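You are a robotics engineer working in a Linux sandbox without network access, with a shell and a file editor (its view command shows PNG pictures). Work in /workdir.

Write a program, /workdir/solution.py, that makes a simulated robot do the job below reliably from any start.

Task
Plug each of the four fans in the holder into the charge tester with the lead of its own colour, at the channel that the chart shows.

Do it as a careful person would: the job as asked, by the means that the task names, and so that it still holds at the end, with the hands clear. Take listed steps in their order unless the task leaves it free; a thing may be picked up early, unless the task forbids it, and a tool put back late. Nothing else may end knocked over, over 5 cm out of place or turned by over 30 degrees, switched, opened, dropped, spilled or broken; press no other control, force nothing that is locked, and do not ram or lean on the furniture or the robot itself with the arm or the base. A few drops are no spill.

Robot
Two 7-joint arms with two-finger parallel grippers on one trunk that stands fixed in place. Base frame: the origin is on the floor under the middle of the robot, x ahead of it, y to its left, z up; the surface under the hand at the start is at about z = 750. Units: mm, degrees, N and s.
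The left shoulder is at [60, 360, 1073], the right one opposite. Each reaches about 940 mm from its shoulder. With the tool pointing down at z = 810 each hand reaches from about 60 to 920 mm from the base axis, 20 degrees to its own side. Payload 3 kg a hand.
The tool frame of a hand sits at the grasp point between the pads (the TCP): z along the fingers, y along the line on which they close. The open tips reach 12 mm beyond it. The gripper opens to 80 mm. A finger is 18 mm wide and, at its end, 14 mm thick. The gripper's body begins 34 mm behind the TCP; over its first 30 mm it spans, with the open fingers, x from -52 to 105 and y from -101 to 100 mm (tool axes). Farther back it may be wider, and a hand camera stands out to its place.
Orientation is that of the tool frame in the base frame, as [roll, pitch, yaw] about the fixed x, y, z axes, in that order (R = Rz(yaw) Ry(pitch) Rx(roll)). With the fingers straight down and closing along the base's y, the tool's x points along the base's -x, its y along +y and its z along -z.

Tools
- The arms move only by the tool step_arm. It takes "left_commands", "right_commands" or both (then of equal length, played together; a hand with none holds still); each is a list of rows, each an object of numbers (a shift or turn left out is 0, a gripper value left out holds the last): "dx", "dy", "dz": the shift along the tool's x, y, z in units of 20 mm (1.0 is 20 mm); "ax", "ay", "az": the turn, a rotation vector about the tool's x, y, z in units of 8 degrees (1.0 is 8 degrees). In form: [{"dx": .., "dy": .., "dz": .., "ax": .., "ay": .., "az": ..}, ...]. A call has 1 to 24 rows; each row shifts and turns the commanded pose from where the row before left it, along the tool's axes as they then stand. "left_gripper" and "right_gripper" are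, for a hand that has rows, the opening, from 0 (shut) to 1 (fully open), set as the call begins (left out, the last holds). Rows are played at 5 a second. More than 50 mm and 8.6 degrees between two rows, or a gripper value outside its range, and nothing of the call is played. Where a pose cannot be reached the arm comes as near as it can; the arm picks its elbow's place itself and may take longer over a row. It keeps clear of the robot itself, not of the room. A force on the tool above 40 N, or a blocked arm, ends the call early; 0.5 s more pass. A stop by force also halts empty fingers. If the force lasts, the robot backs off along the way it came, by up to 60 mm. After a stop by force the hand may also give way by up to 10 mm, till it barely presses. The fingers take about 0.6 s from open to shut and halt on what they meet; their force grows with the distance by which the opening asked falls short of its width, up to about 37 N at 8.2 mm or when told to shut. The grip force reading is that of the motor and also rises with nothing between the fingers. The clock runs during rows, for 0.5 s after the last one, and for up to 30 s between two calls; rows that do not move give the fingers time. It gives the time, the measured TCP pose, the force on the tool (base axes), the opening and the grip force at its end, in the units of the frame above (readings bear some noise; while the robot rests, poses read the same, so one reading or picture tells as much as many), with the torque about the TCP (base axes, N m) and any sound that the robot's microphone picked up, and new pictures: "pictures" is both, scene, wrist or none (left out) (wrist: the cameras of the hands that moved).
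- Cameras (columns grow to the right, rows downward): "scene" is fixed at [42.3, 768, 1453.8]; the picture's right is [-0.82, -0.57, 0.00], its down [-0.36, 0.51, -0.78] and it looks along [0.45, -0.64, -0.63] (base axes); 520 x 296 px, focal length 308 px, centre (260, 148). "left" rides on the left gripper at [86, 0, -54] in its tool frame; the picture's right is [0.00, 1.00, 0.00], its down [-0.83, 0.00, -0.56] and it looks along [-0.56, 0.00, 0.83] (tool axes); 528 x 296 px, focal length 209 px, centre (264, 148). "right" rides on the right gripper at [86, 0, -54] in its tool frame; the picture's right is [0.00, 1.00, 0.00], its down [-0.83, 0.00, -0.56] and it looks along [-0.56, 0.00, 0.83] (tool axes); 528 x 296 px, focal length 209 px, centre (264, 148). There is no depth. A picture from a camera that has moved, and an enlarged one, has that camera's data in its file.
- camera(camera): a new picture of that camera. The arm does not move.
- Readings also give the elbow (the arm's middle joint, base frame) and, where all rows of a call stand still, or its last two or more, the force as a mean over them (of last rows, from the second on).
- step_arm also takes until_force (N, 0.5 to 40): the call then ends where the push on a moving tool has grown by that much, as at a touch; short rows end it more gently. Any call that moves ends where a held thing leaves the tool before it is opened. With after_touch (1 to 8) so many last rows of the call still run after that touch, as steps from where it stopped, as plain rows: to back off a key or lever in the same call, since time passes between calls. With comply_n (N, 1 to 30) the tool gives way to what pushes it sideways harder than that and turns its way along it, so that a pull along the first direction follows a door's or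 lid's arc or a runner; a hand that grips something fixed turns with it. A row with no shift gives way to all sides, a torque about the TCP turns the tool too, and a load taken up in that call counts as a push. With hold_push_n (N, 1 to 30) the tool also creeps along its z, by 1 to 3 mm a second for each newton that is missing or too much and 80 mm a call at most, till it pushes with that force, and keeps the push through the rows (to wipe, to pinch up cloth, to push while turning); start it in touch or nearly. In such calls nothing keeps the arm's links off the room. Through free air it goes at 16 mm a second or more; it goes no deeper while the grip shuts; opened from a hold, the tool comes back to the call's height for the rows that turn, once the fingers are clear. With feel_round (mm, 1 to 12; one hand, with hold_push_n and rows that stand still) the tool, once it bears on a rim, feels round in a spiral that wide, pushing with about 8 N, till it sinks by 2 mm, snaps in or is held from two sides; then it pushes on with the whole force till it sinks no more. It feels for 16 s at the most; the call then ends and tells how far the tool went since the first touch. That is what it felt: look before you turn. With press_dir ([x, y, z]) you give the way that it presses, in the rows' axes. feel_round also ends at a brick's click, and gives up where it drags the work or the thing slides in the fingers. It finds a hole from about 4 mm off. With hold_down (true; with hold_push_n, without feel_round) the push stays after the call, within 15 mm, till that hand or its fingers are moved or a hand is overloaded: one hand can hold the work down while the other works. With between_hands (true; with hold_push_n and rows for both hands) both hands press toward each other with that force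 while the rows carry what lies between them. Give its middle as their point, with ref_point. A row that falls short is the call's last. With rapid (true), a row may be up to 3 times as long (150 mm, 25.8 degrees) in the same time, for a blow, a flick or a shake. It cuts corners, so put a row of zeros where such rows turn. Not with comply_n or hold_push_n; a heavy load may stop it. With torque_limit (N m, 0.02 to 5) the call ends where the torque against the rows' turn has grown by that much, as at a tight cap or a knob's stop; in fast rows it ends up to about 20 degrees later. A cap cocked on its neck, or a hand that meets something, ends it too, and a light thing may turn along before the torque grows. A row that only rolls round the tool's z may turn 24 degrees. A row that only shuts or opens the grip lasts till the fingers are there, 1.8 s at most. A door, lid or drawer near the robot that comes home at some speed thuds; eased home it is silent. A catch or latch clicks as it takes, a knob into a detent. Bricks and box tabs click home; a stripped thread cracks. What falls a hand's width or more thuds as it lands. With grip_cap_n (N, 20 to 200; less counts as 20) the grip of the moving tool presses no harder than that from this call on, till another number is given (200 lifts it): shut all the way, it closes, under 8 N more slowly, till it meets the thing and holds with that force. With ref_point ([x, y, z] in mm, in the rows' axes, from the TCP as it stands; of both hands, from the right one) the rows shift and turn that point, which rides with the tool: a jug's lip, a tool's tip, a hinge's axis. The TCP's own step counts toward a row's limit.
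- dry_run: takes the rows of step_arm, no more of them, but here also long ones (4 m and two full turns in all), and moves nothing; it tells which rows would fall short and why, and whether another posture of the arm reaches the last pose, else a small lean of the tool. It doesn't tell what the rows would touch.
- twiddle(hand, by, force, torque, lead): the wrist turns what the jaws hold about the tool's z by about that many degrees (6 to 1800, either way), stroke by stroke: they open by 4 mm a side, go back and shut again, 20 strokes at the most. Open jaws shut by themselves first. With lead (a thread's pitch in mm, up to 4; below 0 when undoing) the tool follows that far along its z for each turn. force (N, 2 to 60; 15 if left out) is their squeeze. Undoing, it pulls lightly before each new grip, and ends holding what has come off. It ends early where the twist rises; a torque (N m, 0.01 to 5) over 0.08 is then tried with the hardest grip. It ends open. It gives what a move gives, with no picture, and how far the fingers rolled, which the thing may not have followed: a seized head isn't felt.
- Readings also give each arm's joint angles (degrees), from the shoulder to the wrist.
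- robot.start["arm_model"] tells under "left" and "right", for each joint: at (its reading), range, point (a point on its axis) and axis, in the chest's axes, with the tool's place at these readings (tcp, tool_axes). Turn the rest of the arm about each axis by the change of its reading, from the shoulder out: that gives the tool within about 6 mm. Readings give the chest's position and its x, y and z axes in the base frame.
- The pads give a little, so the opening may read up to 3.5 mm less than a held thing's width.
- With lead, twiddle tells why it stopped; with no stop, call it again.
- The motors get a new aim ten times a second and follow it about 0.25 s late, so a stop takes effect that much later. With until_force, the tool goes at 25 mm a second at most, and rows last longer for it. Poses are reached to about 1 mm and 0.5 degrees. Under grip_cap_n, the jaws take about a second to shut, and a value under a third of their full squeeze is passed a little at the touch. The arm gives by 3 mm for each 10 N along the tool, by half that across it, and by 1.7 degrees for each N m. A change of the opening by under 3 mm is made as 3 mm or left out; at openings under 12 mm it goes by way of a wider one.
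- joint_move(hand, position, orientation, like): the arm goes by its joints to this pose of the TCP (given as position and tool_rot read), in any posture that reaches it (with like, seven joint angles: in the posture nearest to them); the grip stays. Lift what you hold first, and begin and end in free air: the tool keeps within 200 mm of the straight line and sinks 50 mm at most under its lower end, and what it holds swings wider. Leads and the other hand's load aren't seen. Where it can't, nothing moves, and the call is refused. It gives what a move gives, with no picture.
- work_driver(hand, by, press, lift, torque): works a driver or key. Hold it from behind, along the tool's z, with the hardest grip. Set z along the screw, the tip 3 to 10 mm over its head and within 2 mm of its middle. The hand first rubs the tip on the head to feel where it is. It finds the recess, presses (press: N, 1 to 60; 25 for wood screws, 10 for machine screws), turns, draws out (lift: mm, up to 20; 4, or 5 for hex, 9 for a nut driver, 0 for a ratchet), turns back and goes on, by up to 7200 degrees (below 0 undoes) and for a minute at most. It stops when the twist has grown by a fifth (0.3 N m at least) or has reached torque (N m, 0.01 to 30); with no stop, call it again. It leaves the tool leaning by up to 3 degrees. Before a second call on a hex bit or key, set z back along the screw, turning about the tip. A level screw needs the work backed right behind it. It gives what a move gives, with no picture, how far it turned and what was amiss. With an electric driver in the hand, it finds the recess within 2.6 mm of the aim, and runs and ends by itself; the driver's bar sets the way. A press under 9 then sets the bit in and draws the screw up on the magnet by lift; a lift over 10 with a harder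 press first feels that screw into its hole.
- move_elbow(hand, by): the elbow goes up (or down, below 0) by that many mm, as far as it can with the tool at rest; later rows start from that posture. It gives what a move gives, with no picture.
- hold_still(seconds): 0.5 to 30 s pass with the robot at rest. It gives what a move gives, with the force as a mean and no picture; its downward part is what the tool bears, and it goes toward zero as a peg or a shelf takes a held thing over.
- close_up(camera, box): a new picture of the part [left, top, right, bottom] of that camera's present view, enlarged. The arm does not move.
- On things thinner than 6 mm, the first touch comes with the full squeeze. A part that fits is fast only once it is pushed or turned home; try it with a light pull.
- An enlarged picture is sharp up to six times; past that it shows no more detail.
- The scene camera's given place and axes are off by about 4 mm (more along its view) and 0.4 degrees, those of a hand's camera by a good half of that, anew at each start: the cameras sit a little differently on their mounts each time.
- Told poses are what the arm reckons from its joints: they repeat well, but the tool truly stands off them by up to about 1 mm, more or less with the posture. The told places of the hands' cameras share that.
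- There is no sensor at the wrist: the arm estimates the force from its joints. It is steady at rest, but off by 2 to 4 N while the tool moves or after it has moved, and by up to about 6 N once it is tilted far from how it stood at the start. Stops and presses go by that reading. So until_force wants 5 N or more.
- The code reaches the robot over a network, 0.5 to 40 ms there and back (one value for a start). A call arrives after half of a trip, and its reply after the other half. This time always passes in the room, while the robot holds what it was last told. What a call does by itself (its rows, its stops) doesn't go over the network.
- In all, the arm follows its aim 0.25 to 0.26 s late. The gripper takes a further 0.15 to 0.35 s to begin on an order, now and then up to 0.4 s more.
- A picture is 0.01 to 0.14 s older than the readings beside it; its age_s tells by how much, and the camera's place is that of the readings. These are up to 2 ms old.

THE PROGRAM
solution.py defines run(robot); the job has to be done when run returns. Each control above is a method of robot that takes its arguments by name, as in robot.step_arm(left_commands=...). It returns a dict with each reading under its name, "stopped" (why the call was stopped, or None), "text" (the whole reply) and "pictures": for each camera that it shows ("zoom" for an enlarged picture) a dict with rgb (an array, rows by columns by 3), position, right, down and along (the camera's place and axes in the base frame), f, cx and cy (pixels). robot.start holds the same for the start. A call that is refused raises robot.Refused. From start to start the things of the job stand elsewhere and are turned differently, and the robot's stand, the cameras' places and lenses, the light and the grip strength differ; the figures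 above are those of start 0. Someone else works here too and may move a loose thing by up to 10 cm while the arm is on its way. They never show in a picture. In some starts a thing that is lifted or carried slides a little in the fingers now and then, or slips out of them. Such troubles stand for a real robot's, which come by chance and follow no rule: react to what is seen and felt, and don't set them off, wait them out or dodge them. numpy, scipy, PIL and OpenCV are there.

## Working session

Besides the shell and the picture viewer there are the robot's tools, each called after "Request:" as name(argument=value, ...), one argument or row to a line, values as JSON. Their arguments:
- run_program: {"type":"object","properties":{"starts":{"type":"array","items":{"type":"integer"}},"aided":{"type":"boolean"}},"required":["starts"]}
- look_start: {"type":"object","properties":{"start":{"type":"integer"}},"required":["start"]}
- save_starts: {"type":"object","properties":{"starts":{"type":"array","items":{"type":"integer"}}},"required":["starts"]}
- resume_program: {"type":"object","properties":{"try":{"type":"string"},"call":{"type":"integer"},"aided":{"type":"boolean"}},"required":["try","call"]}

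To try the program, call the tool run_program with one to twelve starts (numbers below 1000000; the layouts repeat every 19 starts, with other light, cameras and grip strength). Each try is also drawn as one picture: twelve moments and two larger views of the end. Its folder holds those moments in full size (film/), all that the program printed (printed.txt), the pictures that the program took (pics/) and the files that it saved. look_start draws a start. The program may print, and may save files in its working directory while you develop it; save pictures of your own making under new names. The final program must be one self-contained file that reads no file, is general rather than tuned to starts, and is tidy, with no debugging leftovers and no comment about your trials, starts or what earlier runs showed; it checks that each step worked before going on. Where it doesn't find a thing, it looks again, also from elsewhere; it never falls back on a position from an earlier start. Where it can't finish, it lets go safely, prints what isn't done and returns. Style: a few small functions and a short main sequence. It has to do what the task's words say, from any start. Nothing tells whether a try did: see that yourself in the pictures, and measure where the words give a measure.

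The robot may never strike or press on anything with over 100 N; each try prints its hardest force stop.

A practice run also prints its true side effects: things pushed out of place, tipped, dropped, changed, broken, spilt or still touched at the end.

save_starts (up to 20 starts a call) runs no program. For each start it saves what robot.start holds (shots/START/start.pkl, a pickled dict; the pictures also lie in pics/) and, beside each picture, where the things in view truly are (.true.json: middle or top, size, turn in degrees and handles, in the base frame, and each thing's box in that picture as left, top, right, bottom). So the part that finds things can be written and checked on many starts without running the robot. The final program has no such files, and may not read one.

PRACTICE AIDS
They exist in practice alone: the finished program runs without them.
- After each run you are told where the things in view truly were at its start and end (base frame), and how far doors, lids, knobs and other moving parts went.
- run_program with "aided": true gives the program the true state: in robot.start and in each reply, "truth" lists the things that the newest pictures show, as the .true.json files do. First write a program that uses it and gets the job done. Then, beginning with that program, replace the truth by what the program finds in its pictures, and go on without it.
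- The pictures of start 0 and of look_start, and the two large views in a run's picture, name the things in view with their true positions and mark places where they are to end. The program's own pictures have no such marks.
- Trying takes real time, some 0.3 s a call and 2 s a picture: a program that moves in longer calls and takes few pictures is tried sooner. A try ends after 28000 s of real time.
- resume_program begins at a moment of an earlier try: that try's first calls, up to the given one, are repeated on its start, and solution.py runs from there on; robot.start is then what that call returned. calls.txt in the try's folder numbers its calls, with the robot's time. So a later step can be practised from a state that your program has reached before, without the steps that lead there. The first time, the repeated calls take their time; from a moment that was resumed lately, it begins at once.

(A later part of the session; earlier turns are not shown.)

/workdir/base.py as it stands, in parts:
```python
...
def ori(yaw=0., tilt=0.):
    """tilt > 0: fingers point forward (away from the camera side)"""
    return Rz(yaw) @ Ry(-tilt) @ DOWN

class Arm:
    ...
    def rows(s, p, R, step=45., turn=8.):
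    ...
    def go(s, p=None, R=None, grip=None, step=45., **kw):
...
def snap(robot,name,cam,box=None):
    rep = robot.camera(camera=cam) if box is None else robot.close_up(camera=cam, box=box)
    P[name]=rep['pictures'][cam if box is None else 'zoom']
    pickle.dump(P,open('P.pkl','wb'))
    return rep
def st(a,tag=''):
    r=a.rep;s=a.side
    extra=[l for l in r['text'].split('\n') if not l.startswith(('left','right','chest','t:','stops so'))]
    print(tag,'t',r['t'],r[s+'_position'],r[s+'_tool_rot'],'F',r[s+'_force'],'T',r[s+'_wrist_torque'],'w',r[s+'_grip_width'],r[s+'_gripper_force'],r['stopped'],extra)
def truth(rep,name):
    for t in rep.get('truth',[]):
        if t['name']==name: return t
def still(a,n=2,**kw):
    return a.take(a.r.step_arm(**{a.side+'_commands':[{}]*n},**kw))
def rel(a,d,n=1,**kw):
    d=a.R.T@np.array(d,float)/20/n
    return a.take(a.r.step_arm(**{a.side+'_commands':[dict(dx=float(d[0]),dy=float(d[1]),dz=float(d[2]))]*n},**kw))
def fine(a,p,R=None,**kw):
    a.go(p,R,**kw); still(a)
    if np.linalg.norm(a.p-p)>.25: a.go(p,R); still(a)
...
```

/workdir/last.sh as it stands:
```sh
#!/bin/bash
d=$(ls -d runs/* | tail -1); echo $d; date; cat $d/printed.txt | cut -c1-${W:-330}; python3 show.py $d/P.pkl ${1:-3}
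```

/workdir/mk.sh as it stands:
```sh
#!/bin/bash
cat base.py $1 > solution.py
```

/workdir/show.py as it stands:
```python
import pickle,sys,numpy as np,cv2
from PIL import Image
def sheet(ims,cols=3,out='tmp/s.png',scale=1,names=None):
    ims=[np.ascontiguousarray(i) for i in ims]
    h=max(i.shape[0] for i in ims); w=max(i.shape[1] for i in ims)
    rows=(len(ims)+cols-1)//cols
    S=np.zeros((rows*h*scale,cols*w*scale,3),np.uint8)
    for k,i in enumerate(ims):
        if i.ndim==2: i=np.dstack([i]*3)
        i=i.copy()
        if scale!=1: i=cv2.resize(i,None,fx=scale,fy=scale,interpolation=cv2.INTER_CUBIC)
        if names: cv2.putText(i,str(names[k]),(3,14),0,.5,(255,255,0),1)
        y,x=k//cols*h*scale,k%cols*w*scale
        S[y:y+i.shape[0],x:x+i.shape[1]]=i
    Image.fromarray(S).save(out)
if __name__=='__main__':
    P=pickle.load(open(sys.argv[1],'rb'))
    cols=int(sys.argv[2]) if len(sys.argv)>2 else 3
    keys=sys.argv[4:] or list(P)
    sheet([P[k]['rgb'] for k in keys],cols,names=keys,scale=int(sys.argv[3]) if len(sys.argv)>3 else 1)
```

View /workdir/tmp/s.png

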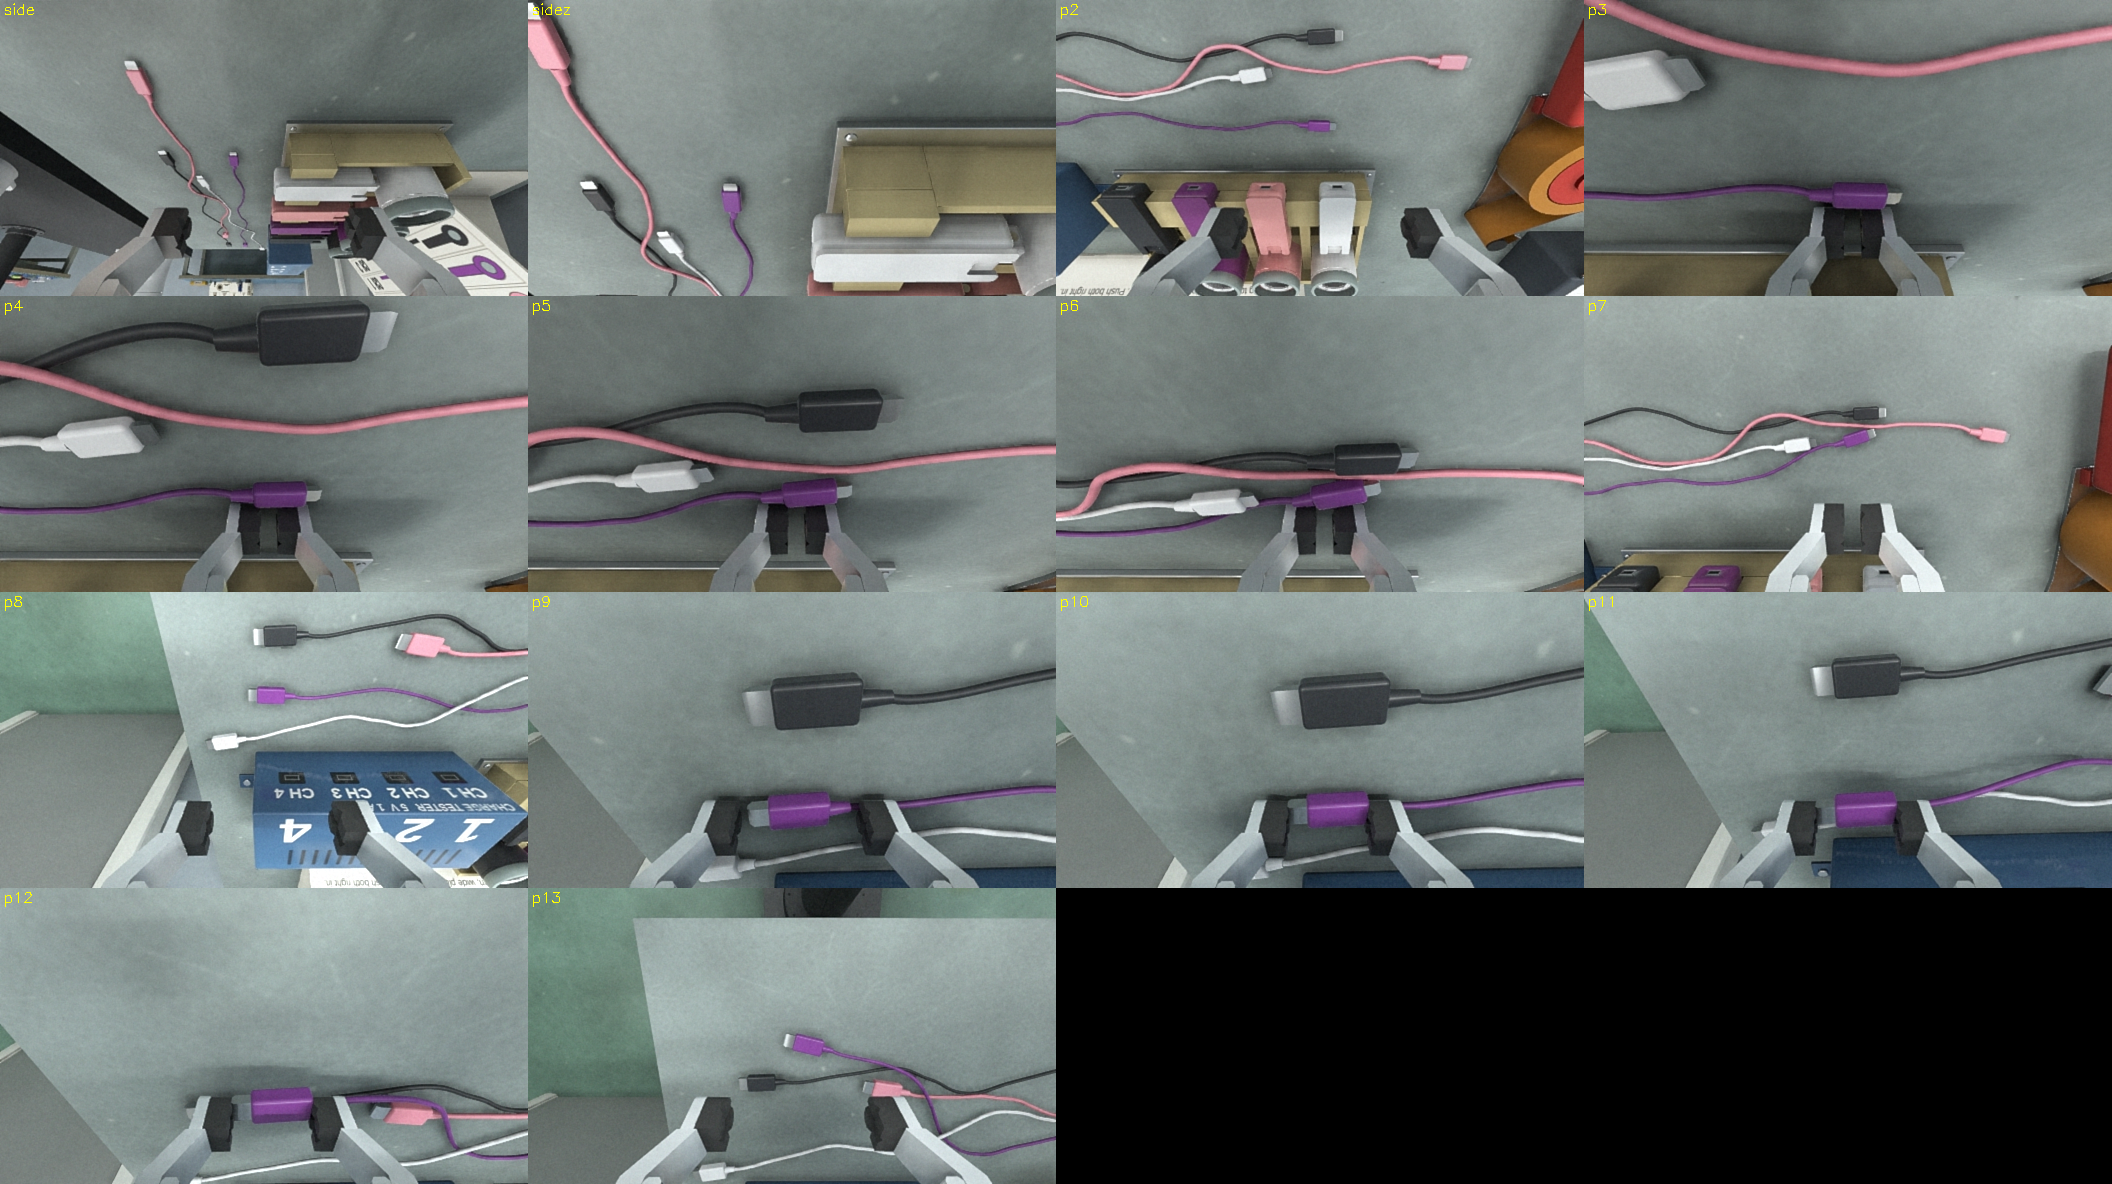

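```bash
cd /workdir; sed -i "s/r\['stopped'\],extra)/(r['stopped'] or '')[:70],[e[:70] for e in extra if not e.startswith('stopped')])/" base.py; cat > e8.py <<'E'
def run(robot):
    L, R = Arm(robot,'left'), Arm(robot,'right')
    def pose(a,name):
        t=truth(snap(robot,f'p{len(P)}',a.side),name); print(t['name'],t['centre'],t['yaw'],t['tilt'],t['foot_top_z'])
        h=t['yaw']+90; u=np.array([np.cos(np.radians(h)),np.sin(np.radians(h)),0])
        return np.array(t['centre'])-u*(3 if 'small' in name else 4.5),h,u
    name='small black plug'
    L.go([380,308,950],ori(0,-20)); print(L.rep['left_joint angles'])
    c,h,u=pose(L,name)
    O=ori(h,0); c=c-u*2
    L.go([c[0]+60,c[1],880],O,grip=.25); print(L.rep['left_joint angles'])
    r=robot.dry_run(left_commands=L.rows(np.array([c[0],c[1],763]),O)); print(r['text'], {k:v for k,v in r.items() if k not in('text','truth')})
    L.go([c[0],c[1],820],O); print(L.rep['left_joint angles']); st(L)
    fine(L,np.array([c[0],c[1],768]),O); st(L); print(L.rep['left_joint angles'])
    snap(robot,'scene0','scene')
    rel(L,[0,0,-9],12,until_force=5); st(L,'touch')
    rel(L,[0,0,.8]); st(L)
    still(L,5,left_gripper=0); st(L,'grip')
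    snap(robot,'grip','left',[220,200,308,250])
    rel(L,[0,0,50],3); st(L)
    L.go([400,250,815],ori(45,0)); st(L)
    L.go([460,162,805],ori(0,0)); st(L);print(L.rep['left_joint angles'])
    still(L)
    pose(L,name)
    snap(robot,'frontz','left',[220,200,308,250])
    snap(robot,'scene','scene')
E
./mk.sh e8.py
```

```text
(no output)
```

Request:
run_program(
  starts=[4],
  aided=true,
)

```text
start 4: the program ran to its end; ended at 21 s after 21 calls; force stops 0; side effects: none; picture: runs/012_start4/film.png
truly, at the start (base frame, mm): white lead middle [464.0, 54.0, 752.0]; small white plug middle [428.0, 311.0, 754.0], turned 3.0 degrees; wide white plug middle [509.0, -206.0, 754.0], turned -170.0 degrees; pink lead middle [270.0, 121.0, 752.0]; small pink plug middle [284.0, 380.0, 754.0], turned 2.0 degrees; wide pink plug middle [264.0, -144.0, 754.0], turned 178.0 degrees; purple lead middle [444.0, 127.0, 753.0]; small purple plug middle [444.0, 384.0, 754.0], turned 7.0 degrees; wide purple plug middle [455.0, -135.0, 754.0], turned -177.0 degrees; black lead middle [274.0, 52.0, 753.0]; small black plug middle [263.0, 308.0, 754.0], turned -2.0 degrees; wide black plug middle [293.0, -207.0, 754.0], turned -178.0 degrees; pink test fan middle [598.0, 314.0, 804.0], turned -180.0 degrees; white test fan middle [598.0, 390.0, 804.0], turned -180.0 degrees; purple test fan middle [598.0, 238.0, 804.0], turned -180.0 degrees; black test fan middle [598.0, 162.0, 804.0], turned -180.0 degrees
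truly, at the end (base frame, mm): white lead middle [464.0, 54.0, 752.0]; small white plug middle [428.0, 311.0, 754.0], turned 3.0 degrees; wide white plug middle [509.0, -206.0, 754.0], turned -170.0 degrees; pink lead middle [270.0, 121.0, 752.0]; small pink plug middle [284.0, 380.0, 754.0], turned 2.0 degrees; purple lead middle [444.0, 127.0, 753.0]; small purple plug middle [444.0, 384.0, 754.0], turned 7.0 degrees; wide purple plug middle [455.0, -135.0, 754.0], turned -177.0 degrees; black lead middle [274.0, 52.0, 753.0]; small black plug middle [263.0, 308.0, 754.0], turned -2.0 degrees; black test fan middle [598.0, 162.0, 804.0], turned -180.0 degrees; purple test fan middle [598.0, 238.0, 804.0], turned -180.0 degrees; pink test fan middle [598.0, 314.0, 804.0], turned -180.0 degrees; white test fan middle [598.0, 390.0, 804.0], turned -180.0 degrees; wiring chart middle [819.0, 110.0, 883.0], turned -90.0 degrees
[5.2, -16.4, 2.8, 153.6, 3.7, 62.7, 5.7]
small black plug [263.0, 308.0, 754.0] -2.0 90 [750.0, 757.0]
[-38.4, -51.7, 72.1, 173.9, 67.9, 53.9, 56.6]
left hand would fall short: row 1, 2, 3 (row 1: joint 4 at its end (1 is at the shoulder); short by 18.0 mm and 0.0 degrees; another posture of the arm reaches the last pose) {'stopped': None, 'left hand would fall short': 'row 1, 2, 3 (row 1: joint 4 at its end (1 is at the shoulder); short by 18.0 mm and 0.0 degrees; another posture of the arm reaches the last pose)', 'pictures': {}}
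[-43.4, -80.2, 85.7, 173.8, 84.9, 80.9, 50.5]
 t 6.4 [313.6, 303.2, 871.3] [-180.0, -0.3, -92.4] F [1.8, 0.1, 0.3] T [0.02, 0.36, -0.02] w 20.5 0.0  []
 t 10.0 [311.6, 302.1, 861.5] [179.5, -0.1, -92.3] F [-0.7, -1.4, -1.6] T [0.14, 0.05, -0.06] w 20.5 0.0  []
[-43.5, -88.0, 90.5, 173.7, 90.1, 88.4, 50.5]
touch t 13.0 [311.8, 302.2, 853.3] [179.5, -0.1, -92.3] F [1.2, -1.5, -0.9] T [0.16, 0.12, 0.06] w 20.5 0.0  []
 t 13.7 [311.8, 302.4, 854.2] [179.5, -0.1, -92.3] F [1.4, -1.7, -1.1] T [0.2, 0.17, 0.05] w 20.5 0.1  []
grip t 15.7 [311.8, 302.4, 854.2] [179.5, -0.1, -92.3] F [1.4, -1.8, -1.1] T [0.2, 0.17, 0.04] w 0.0 24.6  []
 t 16.9 [311.1, 302.7, 903.9] [179.6, -0.1, -92.3] F [0.3, -1.9, -1.8] T [0.05, 0.04, -0.03] w 0.0 24.5  []
 t 18.6 [400.3, 250.1, 815.2] [179.8, -0.1, -135.1] F [1.2, 0.4, 0.3] T [-0.25, 0.13, 0.07] w 0.0 24.6  []
 t 20.4 [461.0, 161.5, 804.5] [179.8, 0.0, -179.9] F [0.8, 0.1, 0.2] T [-0.17, 0.12, 0.03] w 0.0 24.9  []
[-66.9, -79.8, 101.1, 139.2, 91.5, 75.0, -25.2]
small black plug [263.0, 308.0, 754.0] -2.0 90 [750.0, 757.0]
```

```bash
cd /workdir; ./last.sh 3 | head -12
```

```text
runs/012_start4
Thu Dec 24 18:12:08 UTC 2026
[5.2, -16.4, 2.8, 153.6, 3.7, 62.7, 5.7]
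small black plug [263.0, 308.0, 754.0] -2.0 90 [750.0, 757.0]
[-38.4, -51.7, 72.1, 173.9, 67.9, 53.9, 56.6]
left hand would fall short: row 1, 2, 3 (row 1: joint 4 at its end (1 is at the shoulder); short by 18.0 mm and 0.0 degrees; another posture of the arm reaches the last pose) {'stopped': None, 'left hand would fall short': 'row 1, 2, 3 (row 1: joint 4 at its end (1 is at the shoulder); short by 18.0 mm and 0.0 degrees; another p
[-43.4, -80.2, 85.7, 173.8, 84.9, 80.9, 50.5]
 t 6.4 [313.6, 303.2, 871.3] [-180.0, -0.3, -92.4] F [1.8, 0.1, 0.3] T [0.02, 0.36, -0.02] w 20.5 0.0  []
 t 10.0 [311.6, 302.1, 861.5] [179.5, -0.1, -92.3] F [-0.7, -1.4, -1.6] T [0.14, 0.05, -0.06] w 20.5 0.0  []
[-43.5, -88.0, 90.5, 173.7, 90.1, 88.4, 50.5]
touch t 13.0 [311.8, 302.2, 853.3] [179.5, -0.1, -92.3] F [1.2, -1.5, -0.9] T [0.16, 0.12, 0.06] w 20.5 0.0  []
 t 13.7 [311.8, 302.4, 854.2] [179.5, -0.1, -92.3] F [1.4, -1.7, -1.1] T [0.2, 0.17, 0.05] w 20.5 0.1  []
```

View /workdir/tmp/s.png

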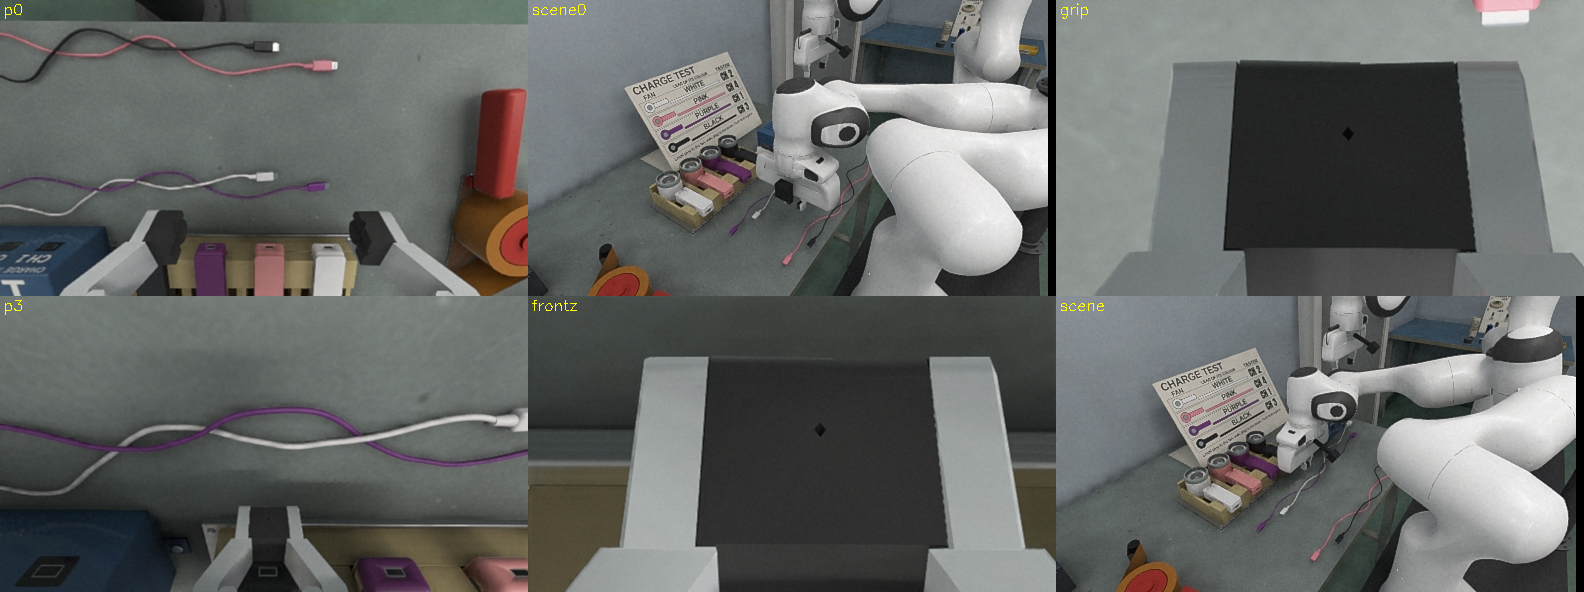

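```bash
cd /workdir; ls; cat base.py; cat geo.py; cat show.py; cat last.sh mk.sh; ls runs
```

```text
base.py
e1.py
e2.py
e3.py
e4.py
e5.py
e6.py
e7.py
e8.py
geo.py
last.sh
mk.sh
pics
runs
sheet.py
shots
show.py
solution.py
start0
tmp
tr.py
v.py
import numpy as np, cv2, pickle
from scipy.spatial.transform import Rotation as Rot

def rpy(r): return Rot.from_euler('xyz', r, degrees=True).as_matrix()
def Rz(a): return Rot.from_euler('z', a, degrees=True).as_matrix()
def Ry(a): return Rot.from_euler('y', a, degrees=True).as_matrix()
DOWN = np.diag([-1., 1., -1.])
def ori(yaw=0., tilt=0.):
    """tilt > 0: fingers point forward (away from the camera side)"""
    return Rz(yaw) @ Ry(-tilt) @ DOWN

class Arm:
    def __init__(s, robot, side):
        s.r, s.side = robot, side
        s.take(robot.start)
    def take(s, rep):
        s.rep = rep
        s.p = np.array(rep[s.side + '_position'], float)
        s.R = rpy(rep[s.side + '_tool_rot'])
        return rep
    def rows(s, p, R, step=45., turn=8.):
        rv = Rot.from_matrix(s.R.T @ R).as_rotvec(degrees=True)
        n = int(max(1, np.ceil(np.linalg.norm(p - s.p) / step), np.ceil(np.linalg.norm(rv) / turn)))
        out, Rc = [], s.R
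        for i in range(n):
            d = Rc.T @ (p - s.p) / n / 20
            a = rv / n / 8
            out.append(dict(zip(('dx','dy','dz','ax','ay','az'), map(float, (*d, *a)))))
            Rc = Rc @ Rot.from_rotvec(rv / n, degrees=True).as_matrix()
        return out
    def go(s, p=None, R=None, grip=None, step=45., **kw):
        p = s.p if p is None else np.array(p, float)
        R = s.R if R is None else R
        rows = s.rows(p, R, step)
        if grip is not None: kw[s.side + '_gripper'] = grip
        for i in range(0, len(rows), 24):
            rep = s.take(s.r.step_arm(**{s.side + '_commands': rows[i:i+24]}, **kw))
            if rep['stopped']: print('STOP', rep['stopped']); break
        return rep

np.set_printoptions(precision=2, suppress=True, linewidth=200)
P={}
def snap(robot,name,cam,box=None):
    rep = robot.camera(camera=cam) if box is None else robot.close_up(camera=cam, box=box)
    P[name]=rep['pictures'][cam if box is None else 'zoom']
    pickle.dump(P,open('P.pkl','wb'))
    return rep
def st(a,tag=''):
    r=a.rep;s=a.side
    extra=[l for l in r['text'].split('\n') if not l.startswith(('left','right','chest','t:','stops so'))]
    print(tag,'t',r['t'],r[s+'_position'],r[s+'_tool_rot'],'F',r[s+'_force'],'T',r[s+'_wrist_torque'],'w',r[s+'_grip_width'],r[s+'_gripper_force'],(r['stopped'] or '')[:70],[e[:70] for e in extra if not e.startswith('stopped')])
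def truth(rep,name):
    for t in rep.get('truth',[]):
        if t['name']==name: return t
def still(a,n=2,**kw):
    return a.take(a.r.step_arm(**{a.side+'_commands':[{}]*n},**kw))
def rel(a,d,n=1,**kw):
    d=a.R.T@np.array(d,float)/20/n
    return a.take(a.r.step_arm(**{a.side+'_commands':[dict(dx=float(d[0]),dy=float(d[1]),dz=float(d[2]))]*n},**kw))
def fine(a,p,R=None,**kw):
    a.go(p,R,**kw); still(a)
    if np.linalg.norm(a.p-p)>.25: a.go(p,R); still(a)
def both(L,R,pl,Rl,pr,Rr,**kw):
    a=L.rows(np.array(pl,float),Rl);b=R.rows(np.array(pr,float),Rr)
    n=max(len(a),len(b))+2
    a+=[{}]*(n-len(a));b+=[{}]*(n-len(b))
    rep=L.r.step_arm(left_commands=a,right_commands=b,**kw)
    L.take(rep);R.take(rep);return rep
import numpy as np,pickle
def ray(p,u,v):
    d=p['along']+p['right']*(u-p['cx'])/p['f']+p['down']*(v-p['cy'])/p['f']
    return d/np.linalg.norm(d)
def proj(p,X):
    d=np.asarray(X,float)-p['position']; z=d@p['along']
    return np.stack([p['cx']+p['f']*(d@p['right'])/z,p['cy']+p['f']*(d@p['down'])/z],-1)
def tri(obs):
    A=np.zeros((3,3));b=np.zeros(3)
    for p,u,v in obs:
        d=ray(p,u,v);M=np.eye(3)-np.outer(d,d);A+=M;b+=M@p['position']
    return np.linalg.solve(A,b)
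def onp(p,u,v,ax,val):
    d=ray(p,u,v);return p['position']+d*(val-p['position'][ax])/d[ax]
import pickle,sys,numpy as np,cv2
from PIL import Image
def sheet(ims,cols=3,out='tmp/s.png',scale=1,names=None):
    ims=[np.ascontiguousarray(i) for i in ims]
    h=max(i.shape[0] for i in ims); w=max(i.shape[1] for i in ims)
    rows=(len(ims)+cols-1)//cols
    S=np.zeros((rows*h*scale,cols*w*scale,3),np.uint8)
    for k,i in enumerate(ims):
        if i.ndim==2: i=np.dstack([i]*3)
        i=i.copy()
        if scale!=1: i=cv2.resize(i,None,fx=scale,fy=scale,interpolation=cv2.INTER_CUBIC)
        if names: cv2.putText(i,str(names[k]),(3,14),0,.5,(255,255,0),1)
        y,x=k//cols*h*scale,k%cols*w*scale
        S[y:y+i.shape[0],x:x+i.shape[1]]=i
    Image.fromarray(S).save(out)
if __name__=='__main__':
    P=pickle.load(open(sys.argv[1],'rb'))
    cols=int(sys.argv[2]) if len(sys.argv)>2 else 3
    keys=sys.argv[4:] or list(P)
    sheet([P[k]['rgb'] for k in keys],cols,names=keys,scale=int(sys.argv[3]) if len(sys.argv)>3 else 1)
#!/bin/bash
d=$(ls -d runs/* | tail -1); echo $d; date; cat $d/printed.txt | cut -c1-${W:-330}; python3 show.py $d/P.pkl ${1:-3}
#!/bin/bash
cat base.py $1 > solution.py
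002_start2
003_start0
004_start0
005_start0
006_start0
007_start0
008_start0
009_start0
010_start1
010_start10
010_start12
010_start13
010_start2
010_start3
010_start4
010_start7
011_start0
012_start4
```

View /workdir/start0/pics/000_scene.png

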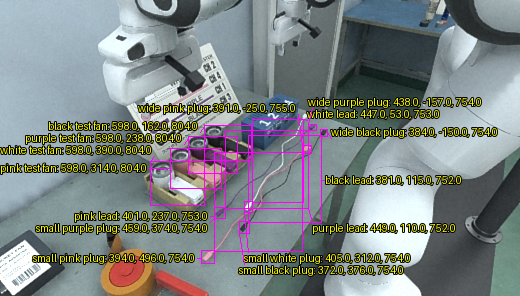

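```bash
cd /workdir; python3 show.py runs/010_start1/P.pkl 3 1; cat e7.py | head -60; python3 -c "
import pickle
T=pickle.load(open('runs/010_start1/T.pkl','rb'))
for k,v in T.items(): print(k,v)
"
```

```text
def run(robot):
    L, R = Arm(robot,'left'), Arm(robot,'right')
    def pose(a,name):
        t=truth(snap(robot,f'p{len(P)}',a.side),name); print(t['name'],t['centre'],t['yaw'],t['tilt'],t['foot_top_z'])
        h=t['yaw']+90; u=np.array([np.cos(np.radians(h)),np.sin(np.radians(h)),0])
        return np.array(t['centre'])-u*(3 if 'small' in name else 4.5),h,u
    L.go([480,520,1000],ori(-45,10)); L.go([500,500,880],ori(-90,20)); still(L)
    snap(robot,'side','left'); snap(robot,'sidez','left',[132,60,396,208])
    L.go([480,480,1000],ori(-45,10)); L.go([440,374,900],ori(0,0))
    name='small purple plug'
    c,h,u=pose(L,name)
    O=ori(0,10)
    L.go([c[0]+17,c[1],900],O,grip=0.1)
    fine(L,np.array([c[0]+17,c[1]-3,768]),O)
    rel(L,[0,0,-6],8,until_force=5); st(L,'touch')
    rel(L,[0,0,1.5],1)
    pose(L,name)
    for k in range(3):
        rel(L,[-22,-3,0],4); pose(L,name)
    rel(L,[6,0,0]);rel(L,[0,0,100],3)
    L.go(R=ori(0,-20)); pose(L,name)
    # pinch
    name='wide purple plug'
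    R.go([440,-157,900],ori(0,0),grip=.7)
    c,h,u=pose(R,name)
    O=ori(h+90,0)
    fine(R,np.array([c[0],c[1],772]),O)
    rel(R,[0,0,-9],10,until_force=5); st(R,'touch')
    rel(R,[0,0,1],1); st(R)
    pose(R,name)
    still(R,6,right_gripper=0); st(R)
    pose(R,name)
    rel(R,[0,0,25],3); st(R)
    pose(R,name)
    rel(R,[-90,40,0],6); st(R)
    pose(R,name)
    rel(R,[0,0,-24],3); st(R)
    still(R,4,right_gripper=.8)
    rel(R,[0,0,100],3)
    R.go(R=ori(0,-20)); pose(R,name)
white lead {'name': 'white lead', 'centre': [454.0, 154.0, 752.0], 'corners': [[407.0, -79.0, 754.0], [407.0, -79.0, 754.0], [500.0, 388.0, 754.0], [500.0, 388.0, 754.0]], 'top_z': 755.0}
small white plug {'name': 'small white plug', 'centre': [504.0, 411.0, 754.0], 'size': [12.0, 8.0, 30.0], 'yaw': -11.0, 'tilt': 90, 'foot_top_z': [750.0, 757.0]}
wide white plug {'name': 'wide white plug', 'centre': [403.0, -106.0, 754.0], 'size': [16.0, 9.0, 37.0], 'yaw': 170.0, 'tilt': 90, 'foot_top_z': [750.0, 759.0]}
pink lead {'name': 'pink lead', 'centre': [324.0, 8.0, 754.0], 'corners': [[310.0, 247.0, 754.0], [337.0, -231.0, 754.0], [337.0, -231.0, 754.0], [310.0, 247.0, 754.0]], 'top_z': 757.0}
small pink plug {'name': 'small pink plug', 'centre': [309.0, 271.0, 754.0], 'size': [12.0, 8.0, 30.0], 'yaw': 3.0, 'tilt': 90, 'foot_top_z': [750.0, 757.0]}
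wide pink plug {'name': 'wide pink plug', 'centre': [336.0, -258.0, 754.0], 'size': [16.0, 9.0, 37.0], 'yaw': 178.0, 'tilt': 90, 'foot_top_z': [750.0, 759.0]}
purple lead {'name': 'purple lead', 'centre': [452.0, 55.0, 753.0], 'corners': [[425.0, -182.0, 754.0], [425.0, -182.0, 754.0], [482.0, 290.0, 755.0], [482.0, 290.0, 755.0]], 'top_z': 755.0}
small purple plug {'name': 'small purple plug', 'centre': [484.0, 314.0, 754.0], 'size': [12.0, 8.0, 30.0], 'yaw': -5.0, 'tilt': 87, 'foot_top_z': [750.0, 759.0]}
wide purple plug {'name': 'wide purple plug', 'centre': [421.0, -208.0, 754.0], 'size': [16.0, 9.0, 37.0], 'yaw': 173.0, 'tilt': 90, 'foot_top_z': [750.0, 759.0]}
black lead {'name': 'black lead', 'centre': [328.0, 12.0, 752.0], 'corners': [[303.0, -227.0, 754.0], [303.0, -227.0, 754.0], [348.0, 251.0, 754.0], [348.0, 251.0, 754.0]], 'top_z': 756.0}
small black plug {'name': 'small black plug', 'centre': [350.0, 274.0, 754.0], 'size': [12.0, 8.0, 30.0], 'yaw': -6.0, 'tilt': 90, 'foot_top_z': [750.0, 757.0]}
wide black plug {'name': 'wide black plug', 'centre': [300.0, -254.0, 754.0], 'size': [16.0, 9.0, 37.0], 'yaw': 175.0, 'tilt': 90, 'foot_top_z': [750.0, 759.0]}
pink test fan {'name': 'pink test fan', 'centre': [598.0, 264.0, 804.0], 'size': [176.0, 62.0, 68.0], 'yaw': -180.0, 'tilt': 0, 'foot_top_z': [770.0, 838.0]}
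white test fan {'name': 'white test fan', 'centre': [598.0, 340.0, 804.0], 'size': [176.0, 62.0, 68.0], 'yaw': -180.0, 'tilt': 0, 'foot_top_z': [770.0, 838.0]}
purple test fan {'name': 'purple test fan', 'centre': [598.0, 188.0, 804.0], 'size': [176.0, 62.0, 68.0], 'yaw': -180.0, 'tilt': 0, 'foot_top_z': [770.0, 838.0]}
black test fan {'name': 'black test fan', 'centre': [598.0, 112.0, 804.0], 'size': [176.0, 62.0, 68.0], 'yaw': -180.0, 'tilt': 0, 'foot_top_z': [770.0, 838.0]}
```

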